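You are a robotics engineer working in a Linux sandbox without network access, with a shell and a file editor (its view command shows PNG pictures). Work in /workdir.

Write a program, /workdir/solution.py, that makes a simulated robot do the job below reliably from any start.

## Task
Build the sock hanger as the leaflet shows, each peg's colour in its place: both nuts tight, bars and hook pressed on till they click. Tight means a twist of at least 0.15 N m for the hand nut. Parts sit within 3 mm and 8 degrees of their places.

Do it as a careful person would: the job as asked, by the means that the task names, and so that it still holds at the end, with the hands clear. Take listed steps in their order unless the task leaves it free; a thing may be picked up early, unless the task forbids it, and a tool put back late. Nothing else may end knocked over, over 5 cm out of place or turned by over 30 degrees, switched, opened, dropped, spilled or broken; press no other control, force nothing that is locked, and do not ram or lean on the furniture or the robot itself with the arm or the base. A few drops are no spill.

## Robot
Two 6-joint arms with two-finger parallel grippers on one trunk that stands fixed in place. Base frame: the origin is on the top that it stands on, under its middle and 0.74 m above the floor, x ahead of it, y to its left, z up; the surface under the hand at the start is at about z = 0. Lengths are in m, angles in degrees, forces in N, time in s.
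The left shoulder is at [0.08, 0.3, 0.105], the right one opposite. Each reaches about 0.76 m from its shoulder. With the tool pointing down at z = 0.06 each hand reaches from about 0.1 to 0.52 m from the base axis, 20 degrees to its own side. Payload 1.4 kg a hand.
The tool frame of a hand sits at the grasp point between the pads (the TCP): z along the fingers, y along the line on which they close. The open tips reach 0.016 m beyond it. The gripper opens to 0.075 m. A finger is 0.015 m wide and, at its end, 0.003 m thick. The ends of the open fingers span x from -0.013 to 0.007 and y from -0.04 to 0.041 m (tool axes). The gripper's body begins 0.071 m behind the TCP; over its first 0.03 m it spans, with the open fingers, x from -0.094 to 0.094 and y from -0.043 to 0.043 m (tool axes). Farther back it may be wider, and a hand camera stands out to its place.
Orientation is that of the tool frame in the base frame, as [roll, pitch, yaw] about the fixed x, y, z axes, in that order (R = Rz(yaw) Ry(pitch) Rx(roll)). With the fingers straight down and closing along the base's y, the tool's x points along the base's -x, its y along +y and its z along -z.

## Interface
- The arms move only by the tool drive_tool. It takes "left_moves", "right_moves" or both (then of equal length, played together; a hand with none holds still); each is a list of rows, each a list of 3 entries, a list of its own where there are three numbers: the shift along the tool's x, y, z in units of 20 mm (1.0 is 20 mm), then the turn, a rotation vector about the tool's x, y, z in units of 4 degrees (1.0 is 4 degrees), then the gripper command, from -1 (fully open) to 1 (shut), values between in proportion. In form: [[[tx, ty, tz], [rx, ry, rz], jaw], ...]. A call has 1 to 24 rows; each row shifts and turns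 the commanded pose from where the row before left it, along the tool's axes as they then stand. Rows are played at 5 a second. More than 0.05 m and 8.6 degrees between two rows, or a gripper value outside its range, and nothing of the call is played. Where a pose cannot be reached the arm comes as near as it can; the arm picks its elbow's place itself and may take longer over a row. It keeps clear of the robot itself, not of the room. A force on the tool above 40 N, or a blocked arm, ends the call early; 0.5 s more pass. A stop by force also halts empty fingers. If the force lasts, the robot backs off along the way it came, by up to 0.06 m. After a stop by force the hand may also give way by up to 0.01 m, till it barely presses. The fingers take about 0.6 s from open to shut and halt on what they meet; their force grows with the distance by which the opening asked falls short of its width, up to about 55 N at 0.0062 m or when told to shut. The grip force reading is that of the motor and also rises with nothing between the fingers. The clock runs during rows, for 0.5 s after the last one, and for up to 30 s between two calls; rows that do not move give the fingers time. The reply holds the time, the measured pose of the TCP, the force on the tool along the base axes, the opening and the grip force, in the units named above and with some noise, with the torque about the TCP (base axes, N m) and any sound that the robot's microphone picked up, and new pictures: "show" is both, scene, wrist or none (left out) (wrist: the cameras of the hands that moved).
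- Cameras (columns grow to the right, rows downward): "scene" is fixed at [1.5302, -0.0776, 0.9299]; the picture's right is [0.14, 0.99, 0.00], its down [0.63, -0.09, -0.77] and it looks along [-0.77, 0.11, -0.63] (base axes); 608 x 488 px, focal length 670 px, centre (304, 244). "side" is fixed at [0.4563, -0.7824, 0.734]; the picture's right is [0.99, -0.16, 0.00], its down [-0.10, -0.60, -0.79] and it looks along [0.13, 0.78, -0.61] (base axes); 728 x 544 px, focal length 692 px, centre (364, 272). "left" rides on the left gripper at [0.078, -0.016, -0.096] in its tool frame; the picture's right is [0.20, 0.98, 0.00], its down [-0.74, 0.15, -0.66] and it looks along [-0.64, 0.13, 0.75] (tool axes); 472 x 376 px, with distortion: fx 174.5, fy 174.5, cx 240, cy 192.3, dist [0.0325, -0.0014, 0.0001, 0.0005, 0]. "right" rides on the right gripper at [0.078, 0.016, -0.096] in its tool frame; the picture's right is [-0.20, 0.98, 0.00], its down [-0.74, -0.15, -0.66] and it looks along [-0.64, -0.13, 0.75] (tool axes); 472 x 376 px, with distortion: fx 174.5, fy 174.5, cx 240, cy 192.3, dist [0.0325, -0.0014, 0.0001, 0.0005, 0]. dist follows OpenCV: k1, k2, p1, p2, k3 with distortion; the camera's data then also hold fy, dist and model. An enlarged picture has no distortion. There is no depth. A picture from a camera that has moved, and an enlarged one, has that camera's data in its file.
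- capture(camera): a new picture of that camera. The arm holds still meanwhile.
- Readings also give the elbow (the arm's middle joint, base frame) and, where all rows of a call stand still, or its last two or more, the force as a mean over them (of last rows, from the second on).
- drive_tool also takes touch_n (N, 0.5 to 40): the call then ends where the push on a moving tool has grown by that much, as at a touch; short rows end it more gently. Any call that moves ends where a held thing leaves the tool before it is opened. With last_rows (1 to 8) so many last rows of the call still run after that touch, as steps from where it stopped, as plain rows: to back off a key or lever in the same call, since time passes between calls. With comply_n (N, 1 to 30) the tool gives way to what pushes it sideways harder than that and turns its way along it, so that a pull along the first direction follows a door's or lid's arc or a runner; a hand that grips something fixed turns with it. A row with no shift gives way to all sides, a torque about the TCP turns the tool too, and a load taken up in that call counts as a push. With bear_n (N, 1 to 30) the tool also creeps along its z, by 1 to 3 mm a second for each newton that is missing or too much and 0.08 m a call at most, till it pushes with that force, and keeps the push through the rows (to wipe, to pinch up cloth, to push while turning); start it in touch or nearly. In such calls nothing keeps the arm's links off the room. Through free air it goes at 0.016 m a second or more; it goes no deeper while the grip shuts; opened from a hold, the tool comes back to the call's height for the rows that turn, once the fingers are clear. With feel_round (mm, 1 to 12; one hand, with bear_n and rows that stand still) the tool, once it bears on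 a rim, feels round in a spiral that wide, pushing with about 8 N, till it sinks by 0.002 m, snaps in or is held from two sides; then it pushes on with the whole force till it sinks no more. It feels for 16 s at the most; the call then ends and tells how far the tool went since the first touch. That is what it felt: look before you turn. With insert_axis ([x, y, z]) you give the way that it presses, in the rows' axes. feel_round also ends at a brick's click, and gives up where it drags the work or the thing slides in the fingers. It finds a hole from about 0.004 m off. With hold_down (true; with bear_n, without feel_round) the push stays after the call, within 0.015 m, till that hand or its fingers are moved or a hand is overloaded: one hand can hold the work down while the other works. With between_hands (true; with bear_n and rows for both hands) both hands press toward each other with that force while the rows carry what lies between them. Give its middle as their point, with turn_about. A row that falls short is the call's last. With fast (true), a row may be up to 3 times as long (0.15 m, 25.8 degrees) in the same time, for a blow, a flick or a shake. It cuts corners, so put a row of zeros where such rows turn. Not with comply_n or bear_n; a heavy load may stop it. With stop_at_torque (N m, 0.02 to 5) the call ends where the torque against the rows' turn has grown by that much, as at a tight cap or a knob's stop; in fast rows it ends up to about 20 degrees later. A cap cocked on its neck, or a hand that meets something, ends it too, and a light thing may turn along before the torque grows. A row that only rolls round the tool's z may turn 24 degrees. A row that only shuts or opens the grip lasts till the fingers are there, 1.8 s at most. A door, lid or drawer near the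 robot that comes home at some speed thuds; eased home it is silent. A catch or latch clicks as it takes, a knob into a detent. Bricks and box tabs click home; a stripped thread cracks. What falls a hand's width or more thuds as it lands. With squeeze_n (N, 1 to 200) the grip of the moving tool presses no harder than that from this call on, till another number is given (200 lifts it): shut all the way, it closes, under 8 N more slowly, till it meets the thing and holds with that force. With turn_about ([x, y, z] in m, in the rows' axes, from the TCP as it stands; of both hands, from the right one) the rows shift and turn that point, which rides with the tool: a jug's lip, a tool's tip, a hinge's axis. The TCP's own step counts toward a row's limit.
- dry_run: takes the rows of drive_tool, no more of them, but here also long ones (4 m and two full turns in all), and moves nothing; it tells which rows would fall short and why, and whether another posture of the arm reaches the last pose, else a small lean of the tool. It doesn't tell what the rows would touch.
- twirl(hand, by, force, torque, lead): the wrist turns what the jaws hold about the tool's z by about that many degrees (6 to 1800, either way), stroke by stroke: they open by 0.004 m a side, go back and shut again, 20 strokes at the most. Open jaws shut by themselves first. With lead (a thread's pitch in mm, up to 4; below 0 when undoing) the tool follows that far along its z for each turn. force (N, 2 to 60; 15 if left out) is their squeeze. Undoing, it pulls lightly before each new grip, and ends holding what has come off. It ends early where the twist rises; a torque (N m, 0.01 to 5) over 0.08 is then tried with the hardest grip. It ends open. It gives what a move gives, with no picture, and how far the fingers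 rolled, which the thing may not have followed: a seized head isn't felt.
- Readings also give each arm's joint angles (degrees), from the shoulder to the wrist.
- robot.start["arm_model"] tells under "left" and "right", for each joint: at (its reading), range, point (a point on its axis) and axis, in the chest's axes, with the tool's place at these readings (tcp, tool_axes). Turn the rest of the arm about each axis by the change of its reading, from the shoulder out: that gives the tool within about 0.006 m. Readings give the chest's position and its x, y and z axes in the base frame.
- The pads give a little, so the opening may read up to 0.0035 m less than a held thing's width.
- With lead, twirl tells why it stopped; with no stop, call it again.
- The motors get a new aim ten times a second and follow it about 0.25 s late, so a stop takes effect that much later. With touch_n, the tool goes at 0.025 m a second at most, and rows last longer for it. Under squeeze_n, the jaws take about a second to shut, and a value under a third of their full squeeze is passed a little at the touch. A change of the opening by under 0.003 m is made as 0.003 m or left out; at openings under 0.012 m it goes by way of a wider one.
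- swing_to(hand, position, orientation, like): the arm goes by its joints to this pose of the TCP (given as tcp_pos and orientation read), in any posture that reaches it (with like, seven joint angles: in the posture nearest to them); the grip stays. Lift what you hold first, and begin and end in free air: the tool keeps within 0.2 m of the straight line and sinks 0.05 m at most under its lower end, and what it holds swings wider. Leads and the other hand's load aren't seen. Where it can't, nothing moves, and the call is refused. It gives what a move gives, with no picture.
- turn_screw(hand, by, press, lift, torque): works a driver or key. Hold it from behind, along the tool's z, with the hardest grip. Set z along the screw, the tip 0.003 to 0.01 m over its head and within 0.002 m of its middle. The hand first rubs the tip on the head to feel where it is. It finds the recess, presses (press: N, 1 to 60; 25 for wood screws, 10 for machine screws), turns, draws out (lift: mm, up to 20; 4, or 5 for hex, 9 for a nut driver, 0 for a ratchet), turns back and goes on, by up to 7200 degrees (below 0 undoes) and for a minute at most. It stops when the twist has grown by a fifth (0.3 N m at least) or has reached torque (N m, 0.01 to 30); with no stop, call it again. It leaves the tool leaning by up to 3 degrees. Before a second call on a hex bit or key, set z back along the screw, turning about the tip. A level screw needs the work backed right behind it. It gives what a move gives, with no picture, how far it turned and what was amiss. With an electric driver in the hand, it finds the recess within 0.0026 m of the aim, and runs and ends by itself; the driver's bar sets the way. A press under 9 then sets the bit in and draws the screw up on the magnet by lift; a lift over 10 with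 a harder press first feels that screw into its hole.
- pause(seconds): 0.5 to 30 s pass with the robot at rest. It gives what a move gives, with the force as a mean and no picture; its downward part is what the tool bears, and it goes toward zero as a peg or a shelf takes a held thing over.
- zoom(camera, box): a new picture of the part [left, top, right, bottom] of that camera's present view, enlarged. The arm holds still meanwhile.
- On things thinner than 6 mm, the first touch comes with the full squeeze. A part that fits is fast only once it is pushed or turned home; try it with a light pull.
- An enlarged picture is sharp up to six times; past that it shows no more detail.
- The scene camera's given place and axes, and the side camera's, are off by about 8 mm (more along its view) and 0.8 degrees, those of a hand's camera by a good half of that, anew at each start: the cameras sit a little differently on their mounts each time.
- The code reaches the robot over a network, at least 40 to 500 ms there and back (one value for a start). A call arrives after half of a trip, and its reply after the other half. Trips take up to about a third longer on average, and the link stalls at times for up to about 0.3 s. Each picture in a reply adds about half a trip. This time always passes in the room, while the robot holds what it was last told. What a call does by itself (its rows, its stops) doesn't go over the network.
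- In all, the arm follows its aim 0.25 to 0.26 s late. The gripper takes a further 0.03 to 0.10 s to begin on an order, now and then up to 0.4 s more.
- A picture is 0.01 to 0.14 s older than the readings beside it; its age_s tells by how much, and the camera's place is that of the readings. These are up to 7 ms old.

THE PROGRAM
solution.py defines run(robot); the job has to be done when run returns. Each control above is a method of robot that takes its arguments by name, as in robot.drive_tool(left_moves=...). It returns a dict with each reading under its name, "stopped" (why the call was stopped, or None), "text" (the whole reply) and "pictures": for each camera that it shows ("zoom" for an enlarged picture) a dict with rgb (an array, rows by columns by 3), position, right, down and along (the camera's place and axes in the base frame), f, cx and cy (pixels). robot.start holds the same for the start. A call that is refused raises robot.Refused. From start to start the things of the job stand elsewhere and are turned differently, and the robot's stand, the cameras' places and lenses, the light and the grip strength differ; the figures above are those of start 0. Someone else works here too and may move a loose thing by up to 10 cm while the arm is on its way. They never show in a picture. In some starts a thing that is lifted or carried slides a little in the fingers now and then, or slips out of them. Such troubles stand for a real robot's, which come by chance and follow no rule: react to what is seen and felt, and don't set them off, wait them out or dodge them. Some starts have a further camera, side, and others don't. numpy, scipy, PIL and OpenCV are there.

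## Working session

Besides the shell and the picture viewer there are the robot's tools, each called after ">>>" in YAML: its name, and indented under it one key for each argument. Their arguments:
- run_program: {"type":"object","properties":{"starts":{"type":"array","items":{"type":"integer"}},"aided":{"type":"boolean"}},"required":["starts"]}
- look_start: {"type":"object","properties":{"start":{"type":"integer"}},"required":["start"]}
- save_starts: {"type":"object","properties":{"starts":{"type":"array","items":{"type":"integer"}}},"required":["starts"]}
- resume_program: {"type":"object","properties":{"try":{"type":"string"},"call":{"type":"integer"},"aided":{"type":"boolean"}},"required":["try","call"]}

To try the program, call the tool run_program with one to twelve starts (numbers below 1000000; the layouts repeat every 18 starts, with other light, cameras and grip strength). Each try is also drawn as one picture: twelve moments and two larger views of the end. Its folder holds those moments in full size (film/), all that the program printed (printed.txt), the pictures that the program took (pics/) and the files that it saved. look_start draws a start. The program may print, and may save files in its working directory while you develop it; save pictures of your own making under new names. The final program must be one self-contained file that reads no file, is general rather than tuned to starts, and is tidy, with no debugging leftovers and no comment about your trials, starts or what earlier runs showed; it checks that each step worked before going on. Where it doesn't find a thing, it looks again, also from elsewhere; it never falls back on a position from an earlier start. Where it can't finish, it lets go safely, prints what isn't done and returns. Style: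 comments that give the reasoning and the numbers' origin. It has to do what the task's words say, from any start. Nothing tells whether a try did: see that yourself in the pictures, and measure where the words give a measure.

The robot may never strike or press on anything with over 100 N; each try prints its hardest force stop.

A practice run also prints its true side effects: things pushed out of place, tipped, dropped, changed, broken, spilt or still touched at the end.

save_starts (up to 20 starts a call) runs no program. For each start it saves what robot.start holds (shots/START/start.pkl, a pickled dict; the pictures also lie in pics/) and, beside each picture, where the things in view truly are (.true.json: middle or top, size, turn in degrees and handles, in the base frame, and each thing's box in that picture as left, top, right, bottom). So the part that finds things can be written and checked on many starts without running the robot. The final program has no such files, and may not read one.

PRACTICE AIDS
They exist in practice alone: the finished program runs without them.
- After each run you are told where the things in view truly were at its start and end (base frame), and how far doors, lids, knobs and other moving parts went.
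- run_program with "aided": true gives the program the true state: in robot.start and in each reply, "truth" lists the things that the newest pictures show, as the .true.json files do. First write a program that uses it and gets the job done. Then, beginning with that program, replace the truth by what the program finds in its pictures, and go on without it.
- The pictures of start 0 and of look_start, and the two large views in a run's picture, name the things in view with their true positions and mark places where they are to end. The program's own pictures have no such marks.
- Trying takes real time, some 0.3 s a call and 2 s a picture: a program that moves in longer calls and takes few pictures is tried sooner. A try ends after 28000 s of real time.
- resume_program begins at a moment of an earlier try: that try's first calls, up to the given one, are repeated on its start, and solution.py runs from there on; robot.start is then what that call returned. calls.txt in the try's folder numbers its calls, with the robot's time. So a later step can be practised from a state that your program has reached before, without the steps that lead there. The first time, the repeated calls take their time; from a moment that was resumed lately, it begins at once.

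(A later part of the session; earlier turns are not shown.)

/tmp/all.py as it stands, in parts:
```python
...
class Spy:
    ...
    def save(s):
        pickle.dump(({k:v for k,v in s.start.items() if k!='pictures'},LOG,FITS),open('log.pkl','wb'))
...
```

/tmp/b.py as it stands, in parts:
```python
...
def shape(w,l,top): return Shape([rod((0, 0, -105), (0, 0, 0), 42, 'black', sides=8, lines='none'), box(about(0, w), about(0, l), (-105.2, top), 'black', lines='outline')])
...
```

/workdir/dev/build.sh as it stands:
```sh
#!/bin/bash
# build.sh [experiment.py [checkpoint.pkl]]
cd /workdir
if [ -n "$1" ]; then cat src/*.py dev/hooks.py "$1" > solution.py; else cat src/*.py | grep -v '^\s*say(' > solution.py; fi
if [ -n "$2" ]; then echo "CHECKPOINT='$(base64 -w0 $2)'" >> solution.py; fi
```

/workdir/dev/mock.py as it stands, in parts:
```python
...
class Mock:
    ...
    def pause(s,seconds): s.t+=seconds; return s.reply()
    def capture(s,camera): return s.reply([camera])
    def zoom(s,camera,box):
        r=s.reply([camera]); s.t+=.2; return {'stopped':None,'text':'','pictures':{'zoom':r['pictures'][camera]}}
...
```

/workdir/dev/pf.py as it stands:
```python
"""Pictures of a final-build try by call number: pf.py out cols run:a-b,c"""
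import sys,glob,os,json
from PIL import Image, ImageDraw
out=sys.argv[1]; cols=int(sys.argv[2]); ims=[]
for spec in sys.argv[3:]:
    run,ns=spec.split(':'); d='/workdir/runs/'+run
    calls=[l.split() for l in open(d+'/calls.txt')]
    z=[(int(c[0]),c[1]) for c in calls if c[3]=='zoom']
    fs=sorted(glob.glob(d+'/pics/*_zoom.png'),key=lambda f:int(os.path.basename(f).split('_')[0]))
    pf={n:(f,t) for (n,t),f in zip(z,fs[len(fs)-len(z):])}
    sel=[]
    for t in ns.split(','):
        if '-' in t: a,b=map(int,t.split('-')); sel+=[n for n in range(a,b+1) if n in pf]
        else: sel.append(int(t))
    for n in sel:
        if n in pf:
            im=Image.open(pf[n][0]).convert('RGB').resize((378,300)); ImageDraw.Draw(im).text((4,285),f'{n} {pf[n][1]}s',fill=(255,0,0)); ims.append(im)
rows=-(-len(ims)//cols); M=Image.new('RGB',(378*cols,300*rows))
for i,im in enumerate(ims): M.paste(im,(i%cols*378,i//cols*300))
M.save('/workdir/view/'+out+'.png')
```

View /workdir/view/m109.png

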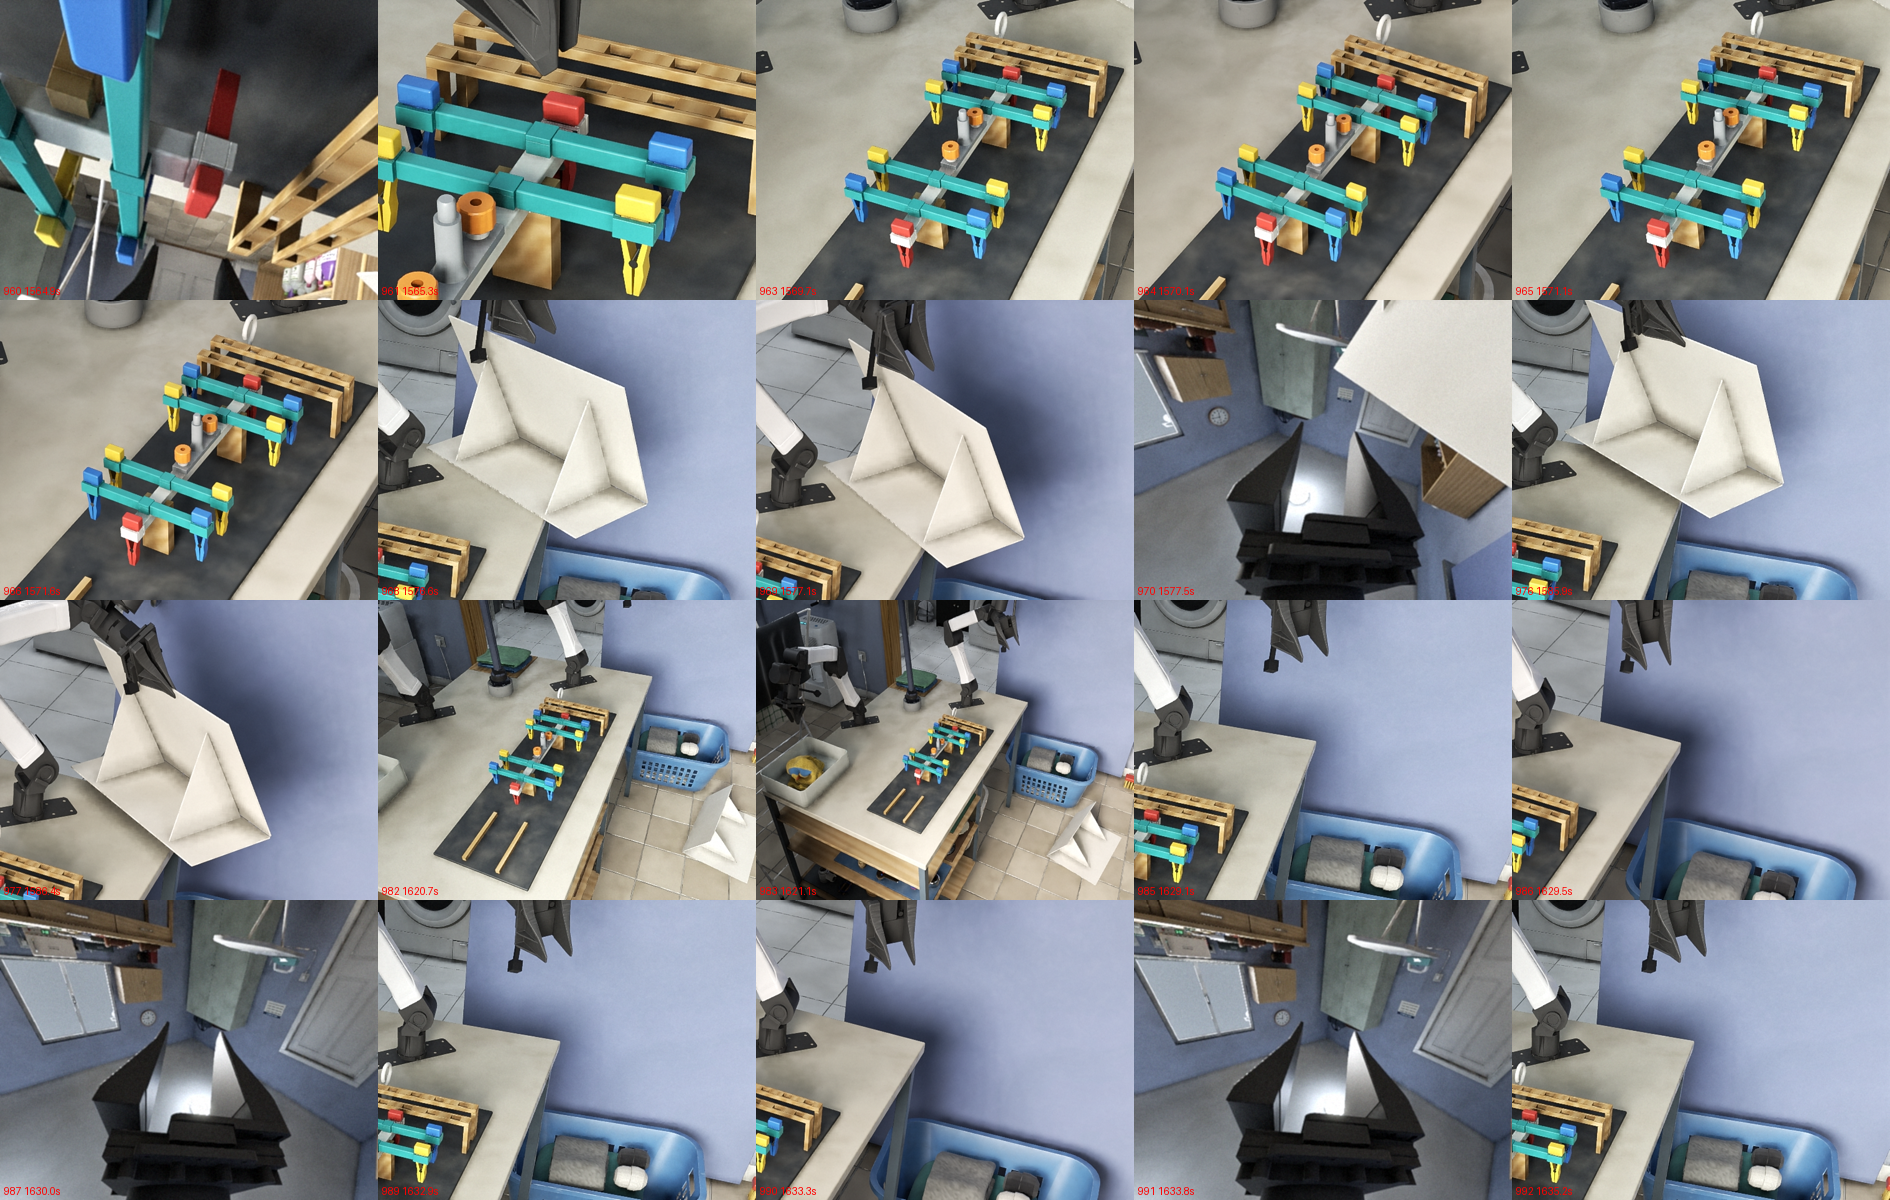

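View /workdir/view/m110.png

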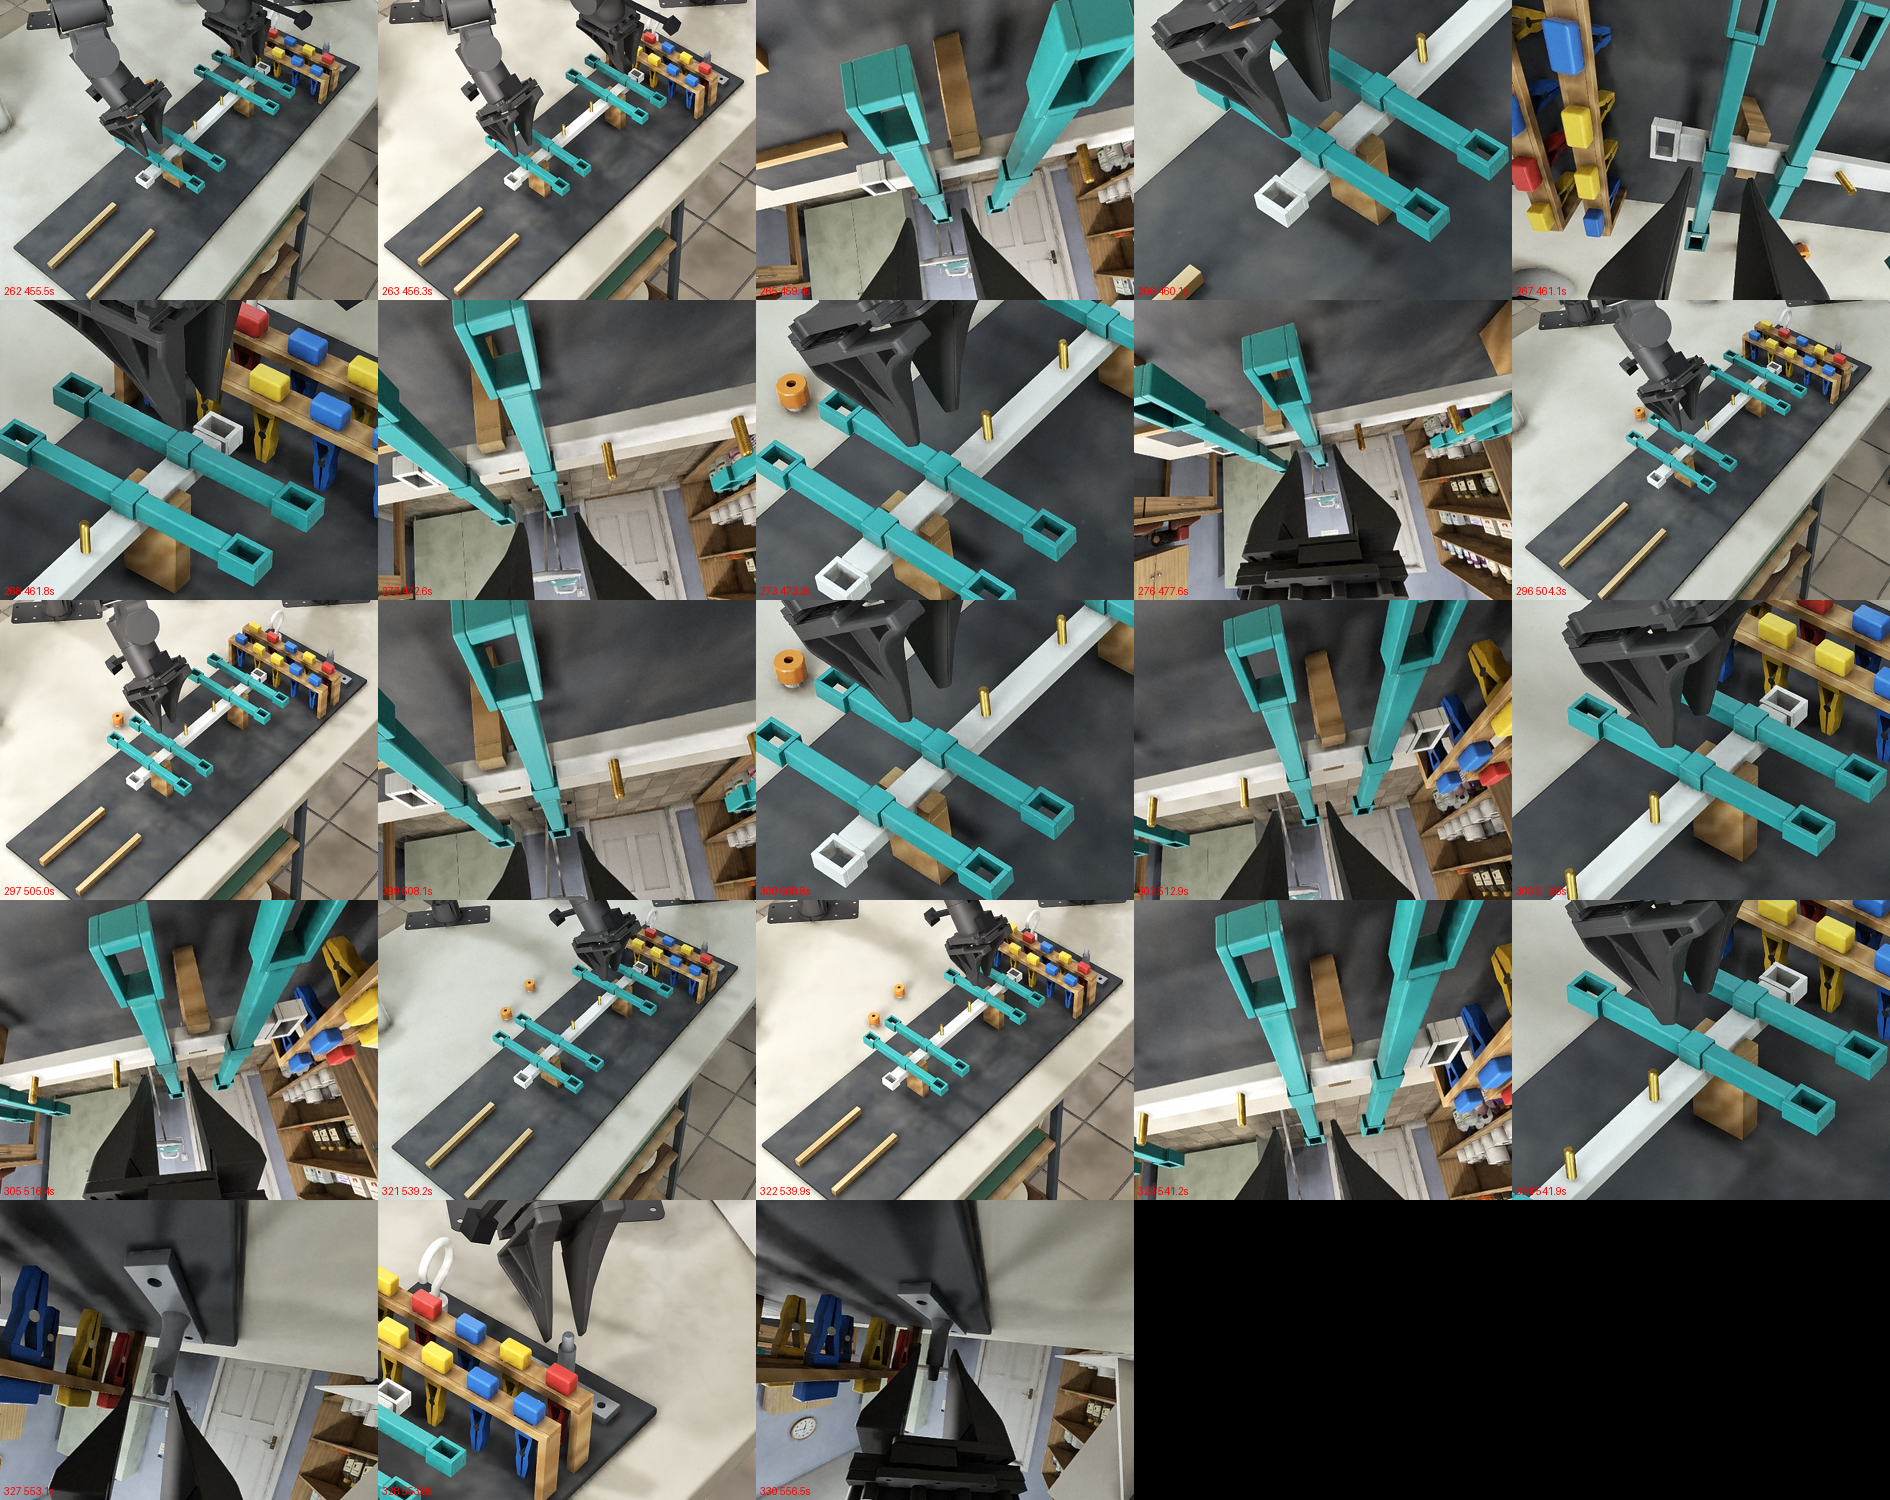

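```bash
cd /workdir; awk '$1>=205 && $1<=262' runs/062_start142/calls.txt | awk '{printf "%s:%s:%s ", $1,$2,substr($4,1,2)}'; echo; echo; awk '$2>=1440 && $2<=1760' runs/062_start142/calls.txt | awk '{printf "%s:%d:%s ", $1,$2,substr($4,1,2)}'; echo
```

```text
205:374.5:zo 206:376.4:sw 207:377.6:sw 208:378.1:zo 209:378.8:zo 210:380.7:dr 211:382.3:dr 212:382.8:zo 213:383.6:zo 214:386.9:dr 215:388.7:pa 216:389.2:zo 217:390.0:zo 218:392.1:dr 219:393.9:pa 220:394.4:zo 221:395.9:sw 222:398.6:dr 223:400.3:dr 224:406.0:dr 225:406.5:zo 226:407.2:zo 227:409.6:dr 228:410.1:zo 229:411.7:sw 230:414.6:dr 231:416.4:dr 232:417.6:sw 233:418.8:sw 234:420.0:sw 235:421.2:sw 236:422.5:sw 237:423.8:sw 238:425.1:sw 239:426.4:sw 240:427.6:sw 241:428.8:sw 242:430.2:sw 243:431.5:sw 244:432.8:sw 245:434.0:sw 246:435.3:sw 247:436.5:sw 248:437.8:sw 249:439.1:sw 250:440.3:sw 251:441.5:sw 252:442.9:sw 253:444.1:sw 254:445.3:sw 255:446.5:sw 256:447.9:dr 257:449.4:dr 258:450.6:dr 259:452.2:dr 260:453.4:dr 261:455.1:dr 262:455.5:zo 

728:1441:dr 729:1443:pa 730:1444:zo 731:1444:zo 732:1446:sw 733:1448:pa 734:1449:zo 735:1449:zo 736:1451:sw 737:1453:pa 738:1453:zo 739:1454:zo 740:1457:dr 741:1458:dr 742:1460:dr 743:1460:zo 744:1461:zo 745:1462:zo 746:1463:zo 747:1464:zo 748:1465:zo 749:1466:zo 750:1467:zo 751:1472:dr 752:1477:dr 753:1478:pa 754:1479:zo 755:1481:pa 756:1482:zo 757:1493:dr 758:1497:dr 759:1497:zo 760:1498:zo 761:1500:dr 762:1501:zo 763:1502:sw 764:1505:dr 765:1507:dr 766:1508:dr 767:1510:dr 768:1511:dr 769:1513:dr 770:1514:zo 771:1514:zo 772:1516:sw 773:1517:zo 774:1518:zo 775:1519:sw 776:1520:zo 777:1521:zo 778:1523:dr 779:1525:dr 780:1526:dr 781:1527:zo 782:1528:zo 783:1535:dr 784:1536:dr 785:1537:zo 786:1537:zo 787:1539:dr 788:1540:zo 789:1542:sw 790:1544:dr 791:1546:dr 792:1547:dr 793:1549:dr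 794:1550:dr 795:1554:dr 796:1556:pa 797:1557:zo 798:1557:zo 799:1559:sw 800:1560:zo 801:1560:zo 802:1561:zo 803:1562:zo 804:1564:sw 805:1565:sw 806:1566:sw 807:1567:zo 808:1567:zo 809:1569:sw 810:1570:zo 811:1570:zo 812:1571:zo 813:1573:sw 814:1574:sw 815:1576:sw 816:1576:zo 817:1577:zo 818:1578:zo 819:1579:zo 820:1580:zo 821:1580:zo 822:1583:pa 823:1584:zo 824:1585:zo 825:1585:zo 826:1589:sw 827:1589:zo 828:1590:zo 829:1591:zo 830:1593:sw 831:1594:sw 832:1595:sw 833:1596:zo 834:1597:zo 835:1597:zo 836:1599:sw 837:1600:zo 838:1600:zo 839:1601:zo 840:1603:sw 841:1604:sw 842:1605:sw 843:1606:zo 844:1607:zo 845:1607:zo 846:1609:zo 847:1609:zo 848:1610:zo 849:1613:pa 850:1614:zo 851:1614:zo 852:1615:zo 853:1619:dr 854:1621:dr 855:1622:dr 856:1624:dr 857:1628:dr 858:1628:zo 859:1629:zo 860:1634:sw 861:1634:zo 862:1635:zo 863:1639:zo 864:1640:zo 865:1649:dr 866:1651:sw 867:1652:dr 868:1654:dr 869:1654:zo 870:1655:zo 871:1656:zo 872:1657:zo 873:1658:zo 874:1659:zo 875:1664:dr 876:1664:zo 877:1665:zo 878:1672:dr 879:1673:zo 880:1674:zo 881:1676:dr 882:1676:zo 883:1678:sw 884:1679:sw 885:1680:sw 886:1683:dr 887:1684:dr 888:1686:dr 889:1688:dr 890:1689:dr 891:1692:dr 892:1692:zo 893:1693:zo 894:1695:sw 895:1695:zo 896:1696:zo 897:1698:sw 898:1698:zo 899:1699:zo 900:1702:dr 901:1703:dr 902:1704:dr 903:1705:zo 904:1706:zo 905:1713:dr 906:1713:zo 907:1714:zo 908:1717:dr 909:1717:zo 910:1719:sw 911:1721:dr 912:1722:dr 913:1724:dr 914:1726:dr 915:1728:dr 916:1732:dr 917:1733:pa 918:1734:zo 919:1735:zo 920:1736:sw 921:1738:pa 922:1739:zo 923:1739:zo 924:1741:sw 925:1742:sw 926:1744:sw 927:1744:zo 928:1745:zo 929:1747:sw 930:1748:pa 931:1749:zo 932:1750:zo 933:1751:zo 934:1753:pa 935:1753:zo 936:1754:zo 937:1755:zo 938:1758:pa 
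```

```bash
cd /workdir; python3 dev/pf.py m111 6 062_start142:728-830
```

```text
(no output)
```

View /workdir/view/m111.png

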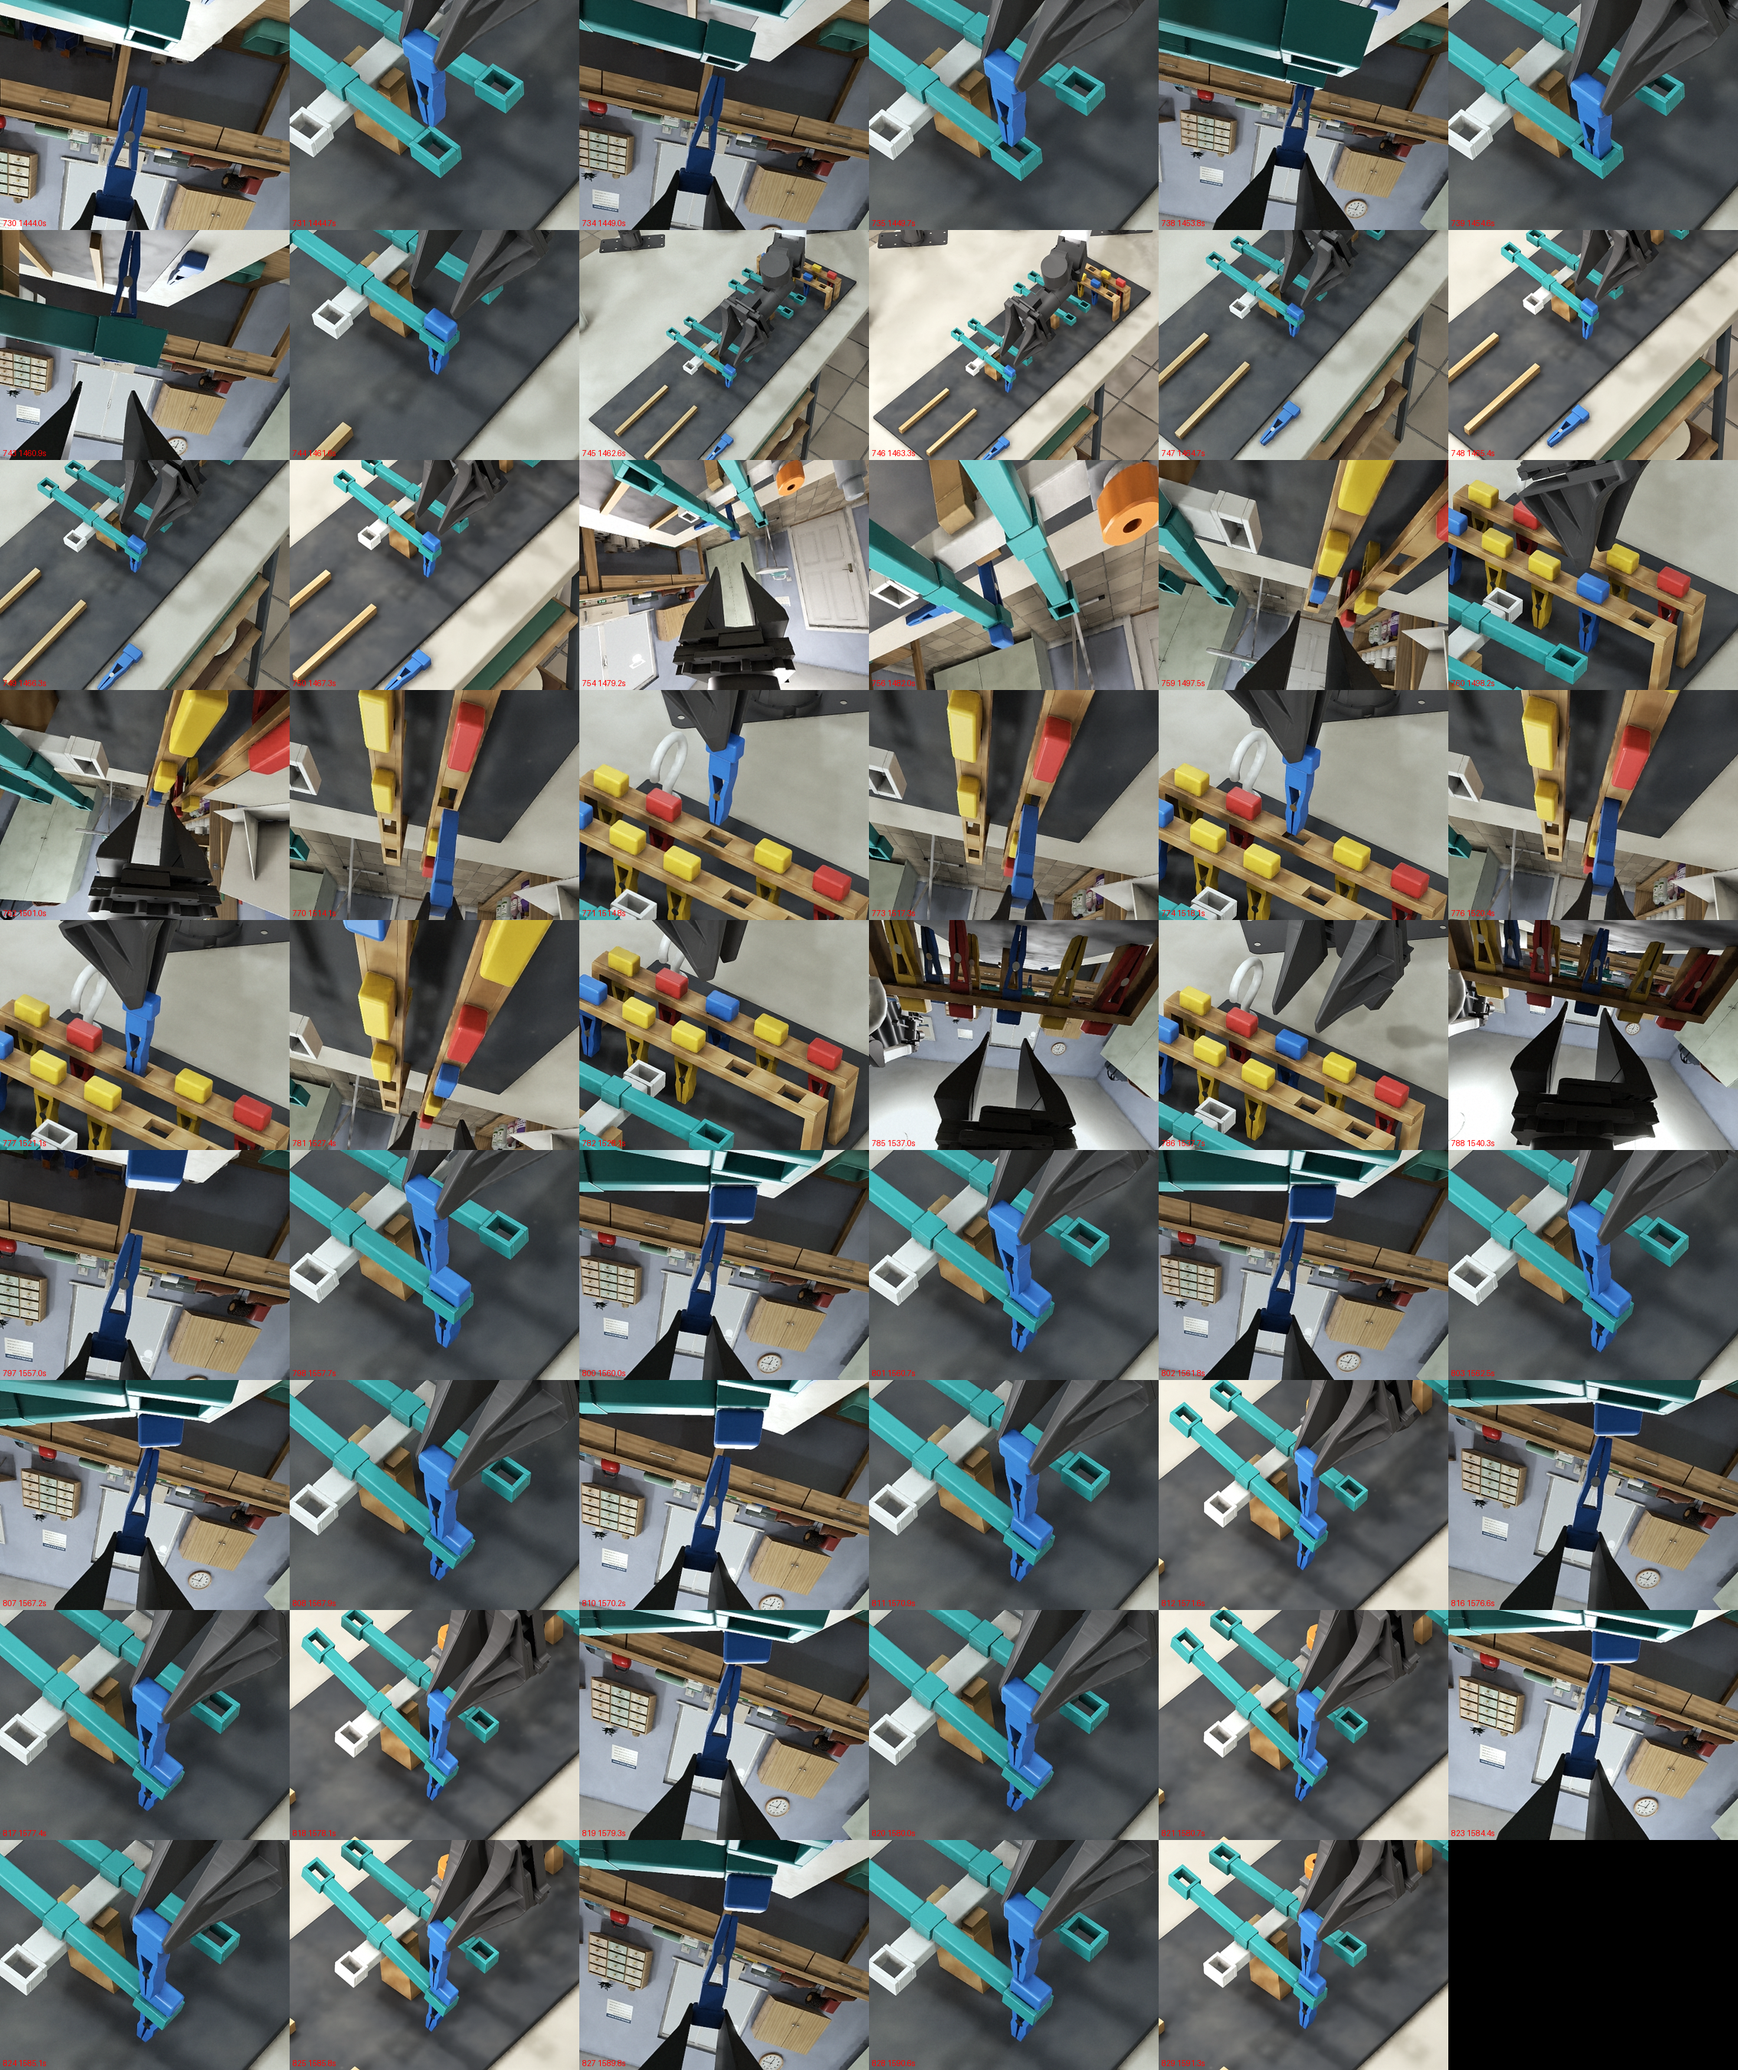

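```bash
cd /workdir; awk '$1>=660 && $1<=730' runs/062_start142/calls.txt | awk '{printf "%s:%d:%s ", $1,$2,substr($4,1,2)}'; python3 dev/pf.py m112 5 062_start142:672-731
```

```text
660:1314:dr 661:1315:sw 662:1316:dr 663:1318:dr 664:1318:zo 665:1320:sw 666:1321:sw 667:1323:dr 668:1325:dr 669:1327:sw 670:1328:dr 671:1330:dr 672:1331:dr 673:1332:dr 674:1333:zo 675:1334:zo 676:1340:dr 677:1340:zo 678:1341:zo 679:1344:dr 680:1344:zo 681:1347:dr 682:1348:dr 683:1350:dr 684:1352:dr 685:1354:dr 686:1358:dr 687:1359:pa 688:1360:zo 689:1361:zo 690:1362:sw 691:1364:pa 692:1365:zo 693:1365:zo 694:1367:sw 695:1368:zo 696:1368:zo 697:1371:dr 698:1373:dr 699:1374:dr 700:1375:zo 701:1375:zo 702:1377:dr 703:1379:dr 704:1379:zo 705:1380:zo 706:1381:zo 707:1382:zo 708:1383:zo 709:1384:zo 710:1396:dr 711:1401:dr 712:1403:pa 713:1403:zo 714:1405:pa 715:1406:zo 716:1419:dr 717:1423:dr 718:1423:zo 719:1424:zo 720:1426:dr 721:1427:zo 722:1429:sw 723:1431:dr 724:1433:dr 725:1435:dr 726:1436:dr 727:1438:dr 728:1441:dr 729:1443:pa 730:1444:zo 
```

View /workdir/view/m112.png

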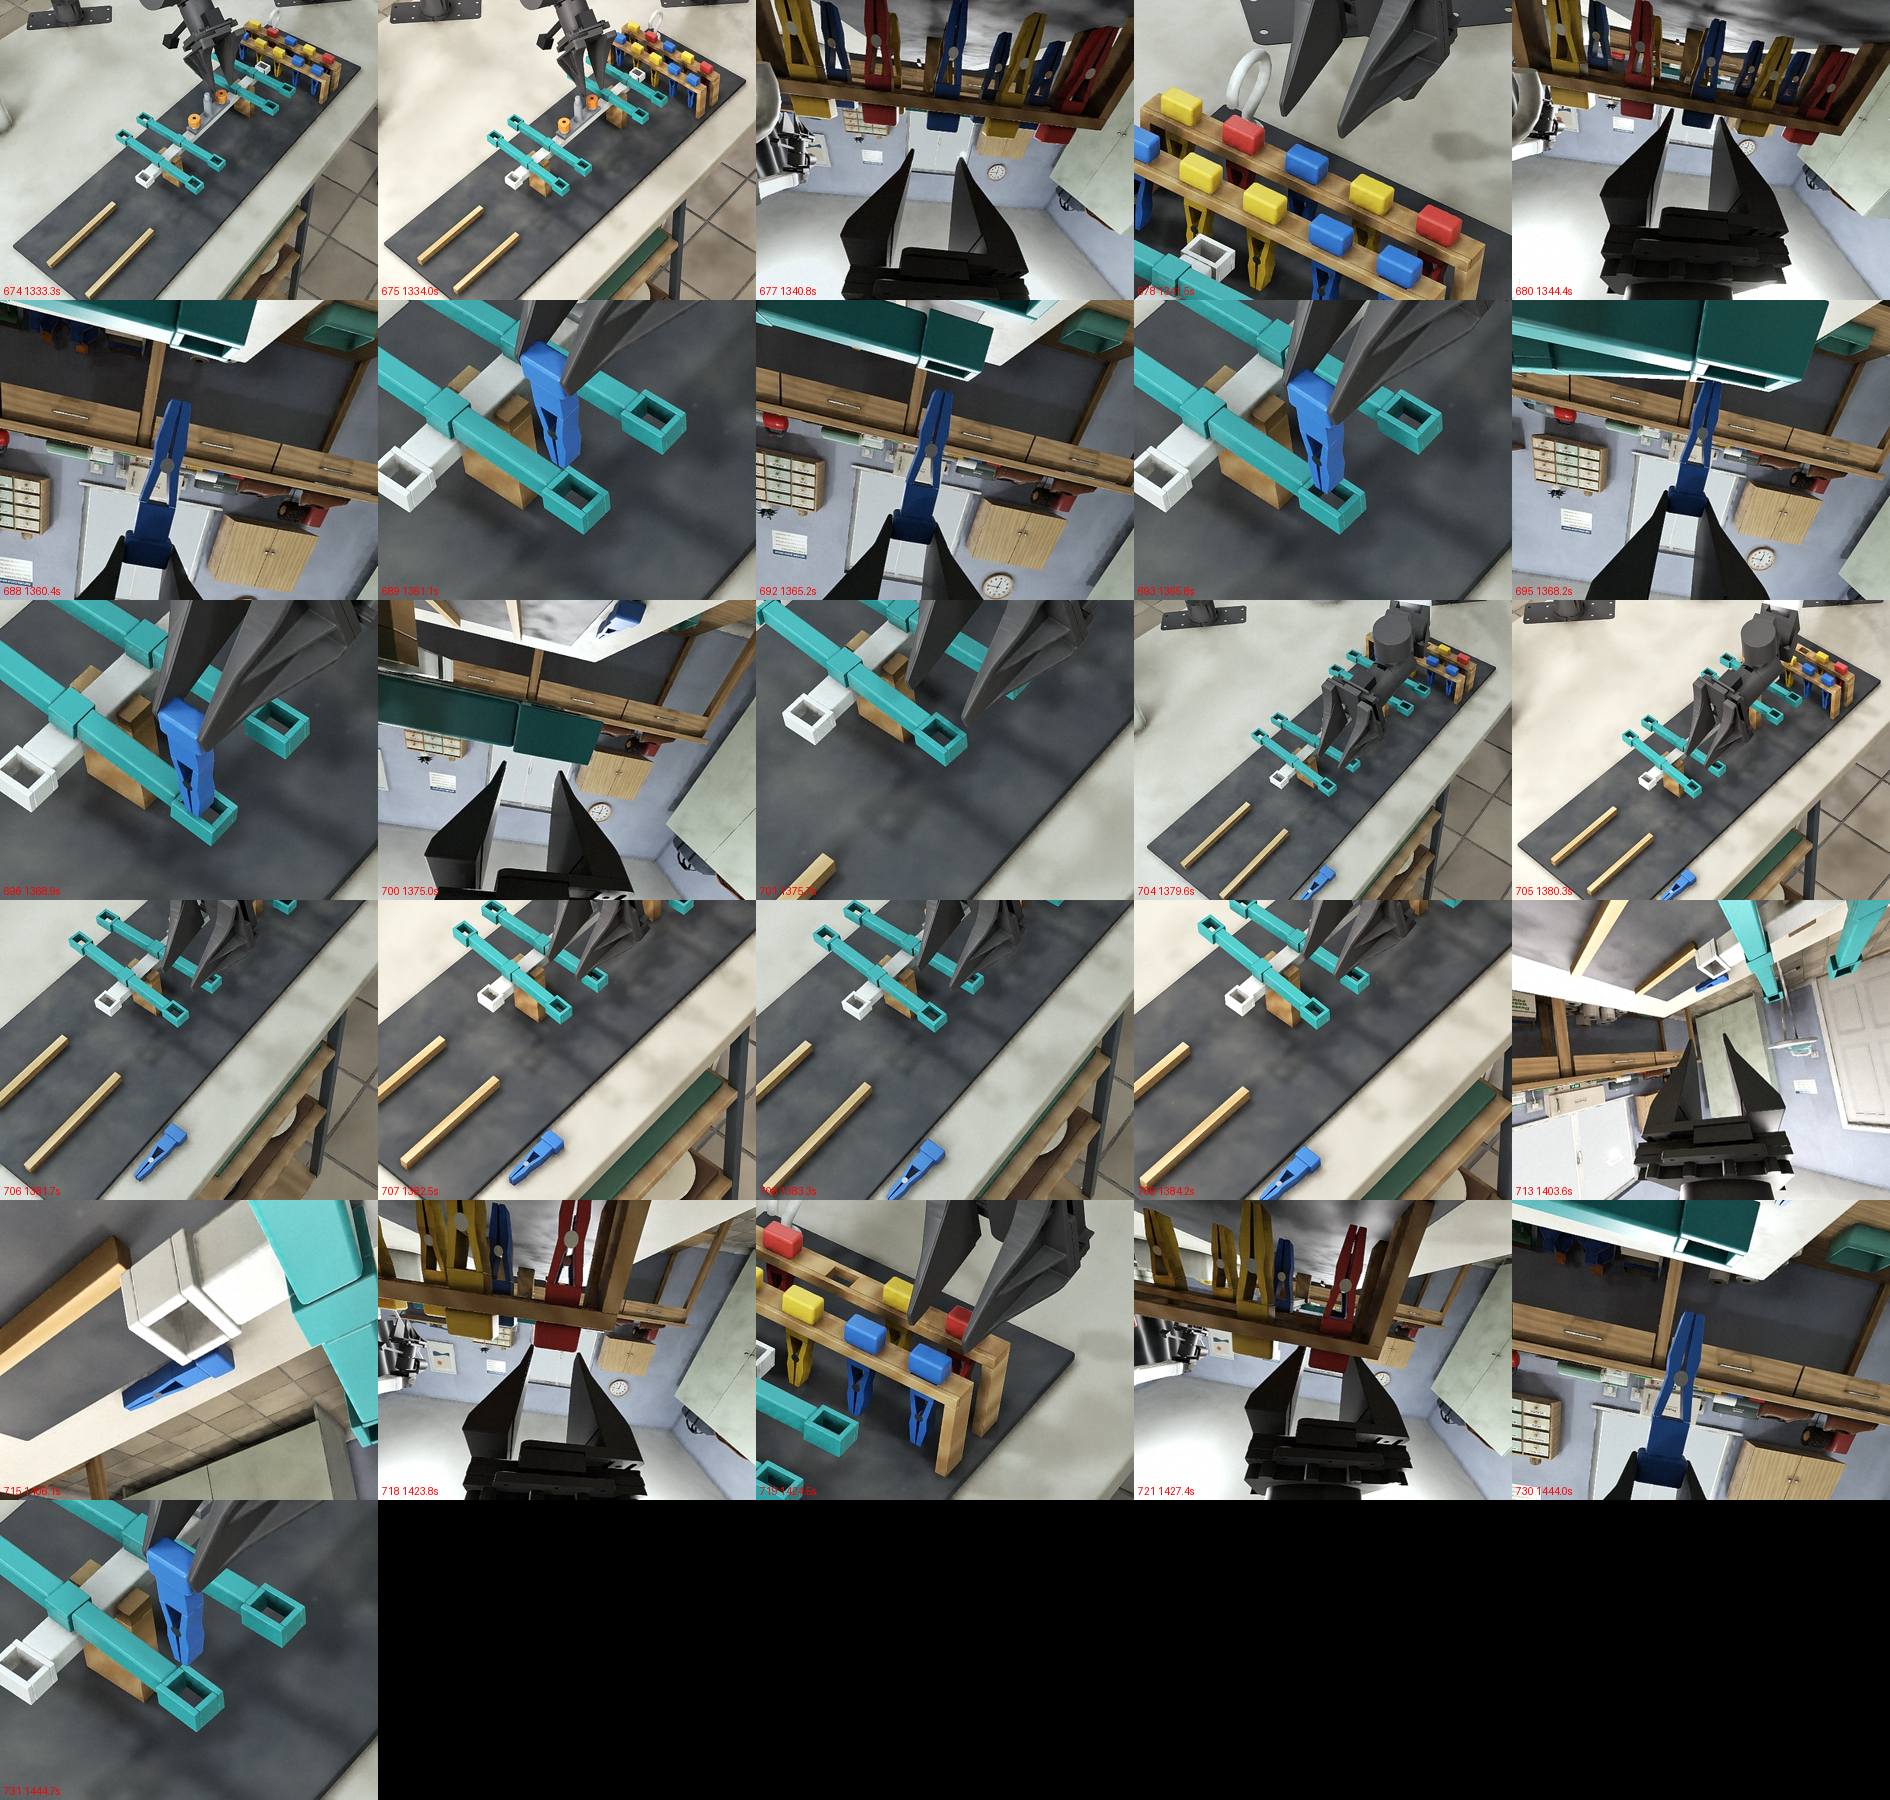

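```bash
cd /workdir; cat > dev/probe.py <<'E'
import numpy as np
def box(pic, point, half):
    R=np.array([pic['right'],pic['down'],pic['along']],float)
    l=R@(np.array(point)-np.array(pic['position']))
    c=np.array([pic['cx'],pic['cy']])+pic['f']*l[:2]/l[2]
    h=pic['f']*half/l[2]
    H,W=np.shape(pic['rgb'])[:2]
    return [int(max(0,c[0]-h*W/H)),int(max(0,c[1]-h)),int(min(W,c[0]+h*W/H)),int(min(H,c[1]+h))]
def run(robot):
    print(robot.start.get('text'))
    print(robot.start.get('stopped'))
    for cam in ('scene','side'):
        p=robot.capture(camera=cam)['pictures'][cam]
        robot.zoom(camera=cam,box=box(p,POINT,HALF))
    robot.capture(camera='left')
    print(robot.pause(seconds=1)['text'])
E
(cat dev/probe.py; echo "POINT=(0.65,-0.06,0.09); HALF=0.09") > solution.py
for s in 133 134 135 136 137 138 139 140 141 143 144; do python3 - <<E
c=[l.split() for l in open('/workdir/runs/062_start$s/calls.txt')]
t=[float(x[1]) for x in c]
g=[(c[i][0],round(t[i]-t[i-1],1)) for i in range(1,len(c)) if t[i]-t[i-1]>11]
print($s,g)
E
done
```

```text
133 [('31', 30.1), ('936', 15.6)]
134 [('31', 30.3), ('42', 13.0), ('978', 28.9)]
135 [('31', 30.6), ('82', 11.5), ('87', 12.6), ('1000', 12.5)]
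136 [('31', 30.1), ('992', 16.6)]
137 [('31', 28.6)]
138 [('31', 30.3)]
139 [('31', 30.2), ('43', 11.4), ('958', 15.0)]
140 [('31', 28.0), ('1013', 31.5)]
141 [('31', 29.7), ('42', 11.3), ('229', 12.7), ('232', 12.5), ('234', 16.9), ('273', 18.0), ('306', 15.5), ('338', 18.6), ('1067', 12.2), ('1071', 14.4), ('1250', 14.5)]
143 [('31', 30.0), ('980', 23.6)]
144 [('31', 30.1), ('43', 17.5)]
```

>>> resume_program:
  try: "062_start142"
  call: 697

```text
start 142: the program ran to its end; ended at 1377 s after 6 calls; force stops 0; side effects: pa peg3 is still touched; picture: runs/063_start142/film.png
truly, at the start (base frame, m): hanging peg middle [0.387, 0.187, 0.055], turned 135.0 degrees; hanging peg middle [0.29, 0.089, 0.055], turned 135.0 degrees; hanging peg middle [0.324, 0.185, 0.055], turned 135.0 degrees; hanging peg middle [0.42, 0.219, 0.055], turned 135.0 degrees; hanging peg middle [0.322, 0.122, 0.055], turned 135.0 degrees; hanging peg middle [0.356, 0.218, 0.055], turned 135.0 degrees; hanging peg middle [0.259, 0.12, 0.055], turned 135.0 degrees; hanging peg middle [0.355, 0.154, 0.055], turned 135.0 degrees; hanging peg middle [0.389, 0.25, 0.055], turned 135.0 degrees; hanging peg middle [0.291, 0.153, 0.055], turned 135.0 degrees; hanger post middle [0.318, 0.269, 0.038], turned -135.0 degrees; cross bar middle [0.761, -0.252, 0.027], turned 135.0 degrees; cross bar middle [0.732, -0.223, 0.027], turned 135.0 degrees; cross bar middle [0.703, -0.194, 0.027], turned 135.0 degrees; cross bar middle [0.674, -0.165, 0.027], turned 135.0 degrees; hand nut middle [0.608, 0.042, 0.019], turned 135.0 degrees
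truly, at the end (base frame, m): hanging peg middle [0.387, 0.187, 0.054], turned 135.0 degrees; hanging peg middle [0.288, 0.09, 0.054], turned 135.0 degrees; hanging peg middle [0.674, -0.048, 0.094], turned 133.0 degrees; hanging peg middle [0.419, 0.219, 0.054], turned 135.0 degrees; hanging peg middle [0.356, 0.218, 0.054], turned 135.0 degrees; hanging peg middle [0.354, 0.154, 0.054], turned 135.0 degrees; hanging peg middle [0.388, 0.25, 0.054], turned 135.0 degrees; hanger post middle [0.515, -0.005, 0.118], turned 134.0 degrees; cross bar middle [0.609, -0.103, 0.097], turned 141.0 degrees; cross bar middle [0.57, -0.063, 0.095], turned 135.0 degrees; cross bar middle [0.458, 0.05, 0.095], turned 134.0 degrees; cross bar middle [0.419, 0.089, 0.095], turned 135.0 degrees; hanger spine middle [0.514, -0.007, 0.091], turned 135.0 degrees; black draining board middle [0.513, -0.008, 0.042], turned 135.0 degrees; yellow t-shirt middle [0.419, -0.581, 0.036], its own corners (two of the hem, then the upper outer ends) [[0.469, -0.511, 0.006], [0.427, -0.578, 0.005], [0.315, -0.546, 0.005], [0.512, -0.593, 0.005]], the middle of its top edge [0.336, -0.625, 0.006], 20% lying open; washing tub middle [0.413, -0.574, 0.043], turned 135.0 degrees
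time: 1371.6
left_tcp_pos: [0.6598, -0.0422, 0.1469]
left_orientation: [165.9, 79.8, 118.2]
left_wrist_force: [1.9, -1.6, 1.5]
left_wrist_torque: [-0.03, 0.0, -0.04]
left_grip_width: 0.023
left_grasp_force: 53.5
left_joint angles: [24.9, 49.9, 0.0, 63.6, -12.8, 67.8, -6.6]
left_elbow: [0.261, 0.2069, 0.2751]
right_tcp_pos: [0.3307, -0.589, 0.2528]
right_orientation: [-176.7, 28.3, 134.3]
right_wrist_force: [-0.4, 1.0, 0.0]
right_wrist_torque: [0.01, 0.0, -0.03]
right_grip_width: 0.0337
right_grasp_force: 0.0
right_joint angles: [-45.4, 18.7, 0.0, 54.0, 79.0, 93.4, 0.3]
right_elbow: [0.1329, -0.3752, 0.3553]
left joints allow a turn about the tool's z of: [110.0, -120.0]
chest position: [0.0001, -0.0002, 0.1052]
chest axes: [[1.0, 0.0, 0.0], [0.0, 1.0, 0.0], [0.0, 0.0, 1.0]]
None
time: 1377.2
left_tcp_pos: [0.66, -0.042, 0.146]
left_orientation: [166.1, 79.7, 118.5]
left_wrist_force: [1.7, -0.8, 2.0]
left_mean force: [1.8, -0.59, 1.18]
left_wrist_torque: [0.0, -0.02, -0.01]
left_grip_width: 0.023
left_grasp_force: 53.5
left_joint angles: [24.9, 49.9, 0.0, 63.7, -12.8, 67.8, -6.6]
left_elbow: [0.261, 0.2069, 0.2751]
right_tcp_pos: [0.3307, -0.589, 0.2528]
right_orientation: [-176.7, 28.3, 134.3]
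right_wrist_force: [-0.1, 0.2, -0.1]
right_mean force: [-0.03, -0.37, 0.31]
right_wrist_torque: [-0.04, -0.02, 0.0]
right_grip_width: 0.0337
right_grasp_force: 0.0
right_joint angles: [-45.4, 18.7, 0.0, 54.0, 79.0, 93.4, 0.3]
right_elbow: [0.1329, -0.3752, 0.3553]
chest position: [0.0001, -0.0002, 0.1052]
chest axes: [[1.0, 0.0, 0.0], [0.0, 1.0, 0.0], [0.0, 0.0, 1.0]]
```

```bash
cd /workdir; ls runs/063_start142/pics; python3 - <<'E'
from PIL import Image
import glob
fs=sorted(glob.glob('/workdir/runs/063_start142/pics/*zoom.png'))+sorted(glob.glob('/workdir/runs/063_start142/pics/*left.png'))[-1:]
ims=[Image.open(f).convert('RGB').resize((640,512)) for f in fs]
M=Image.new('RGB',(640*len(ims),512))
for i,im in enumerate(ims): M.paste(im,(640*i,0))
M.save('/workdir/view/m113.png')
E
```

```text
757_scene.json
757_scene.png
758_zoom.json
758_zoom.png
759_side.json
759_side.png
760_zoom.json
760_zoom.png
761_left.json
761_left.png
```

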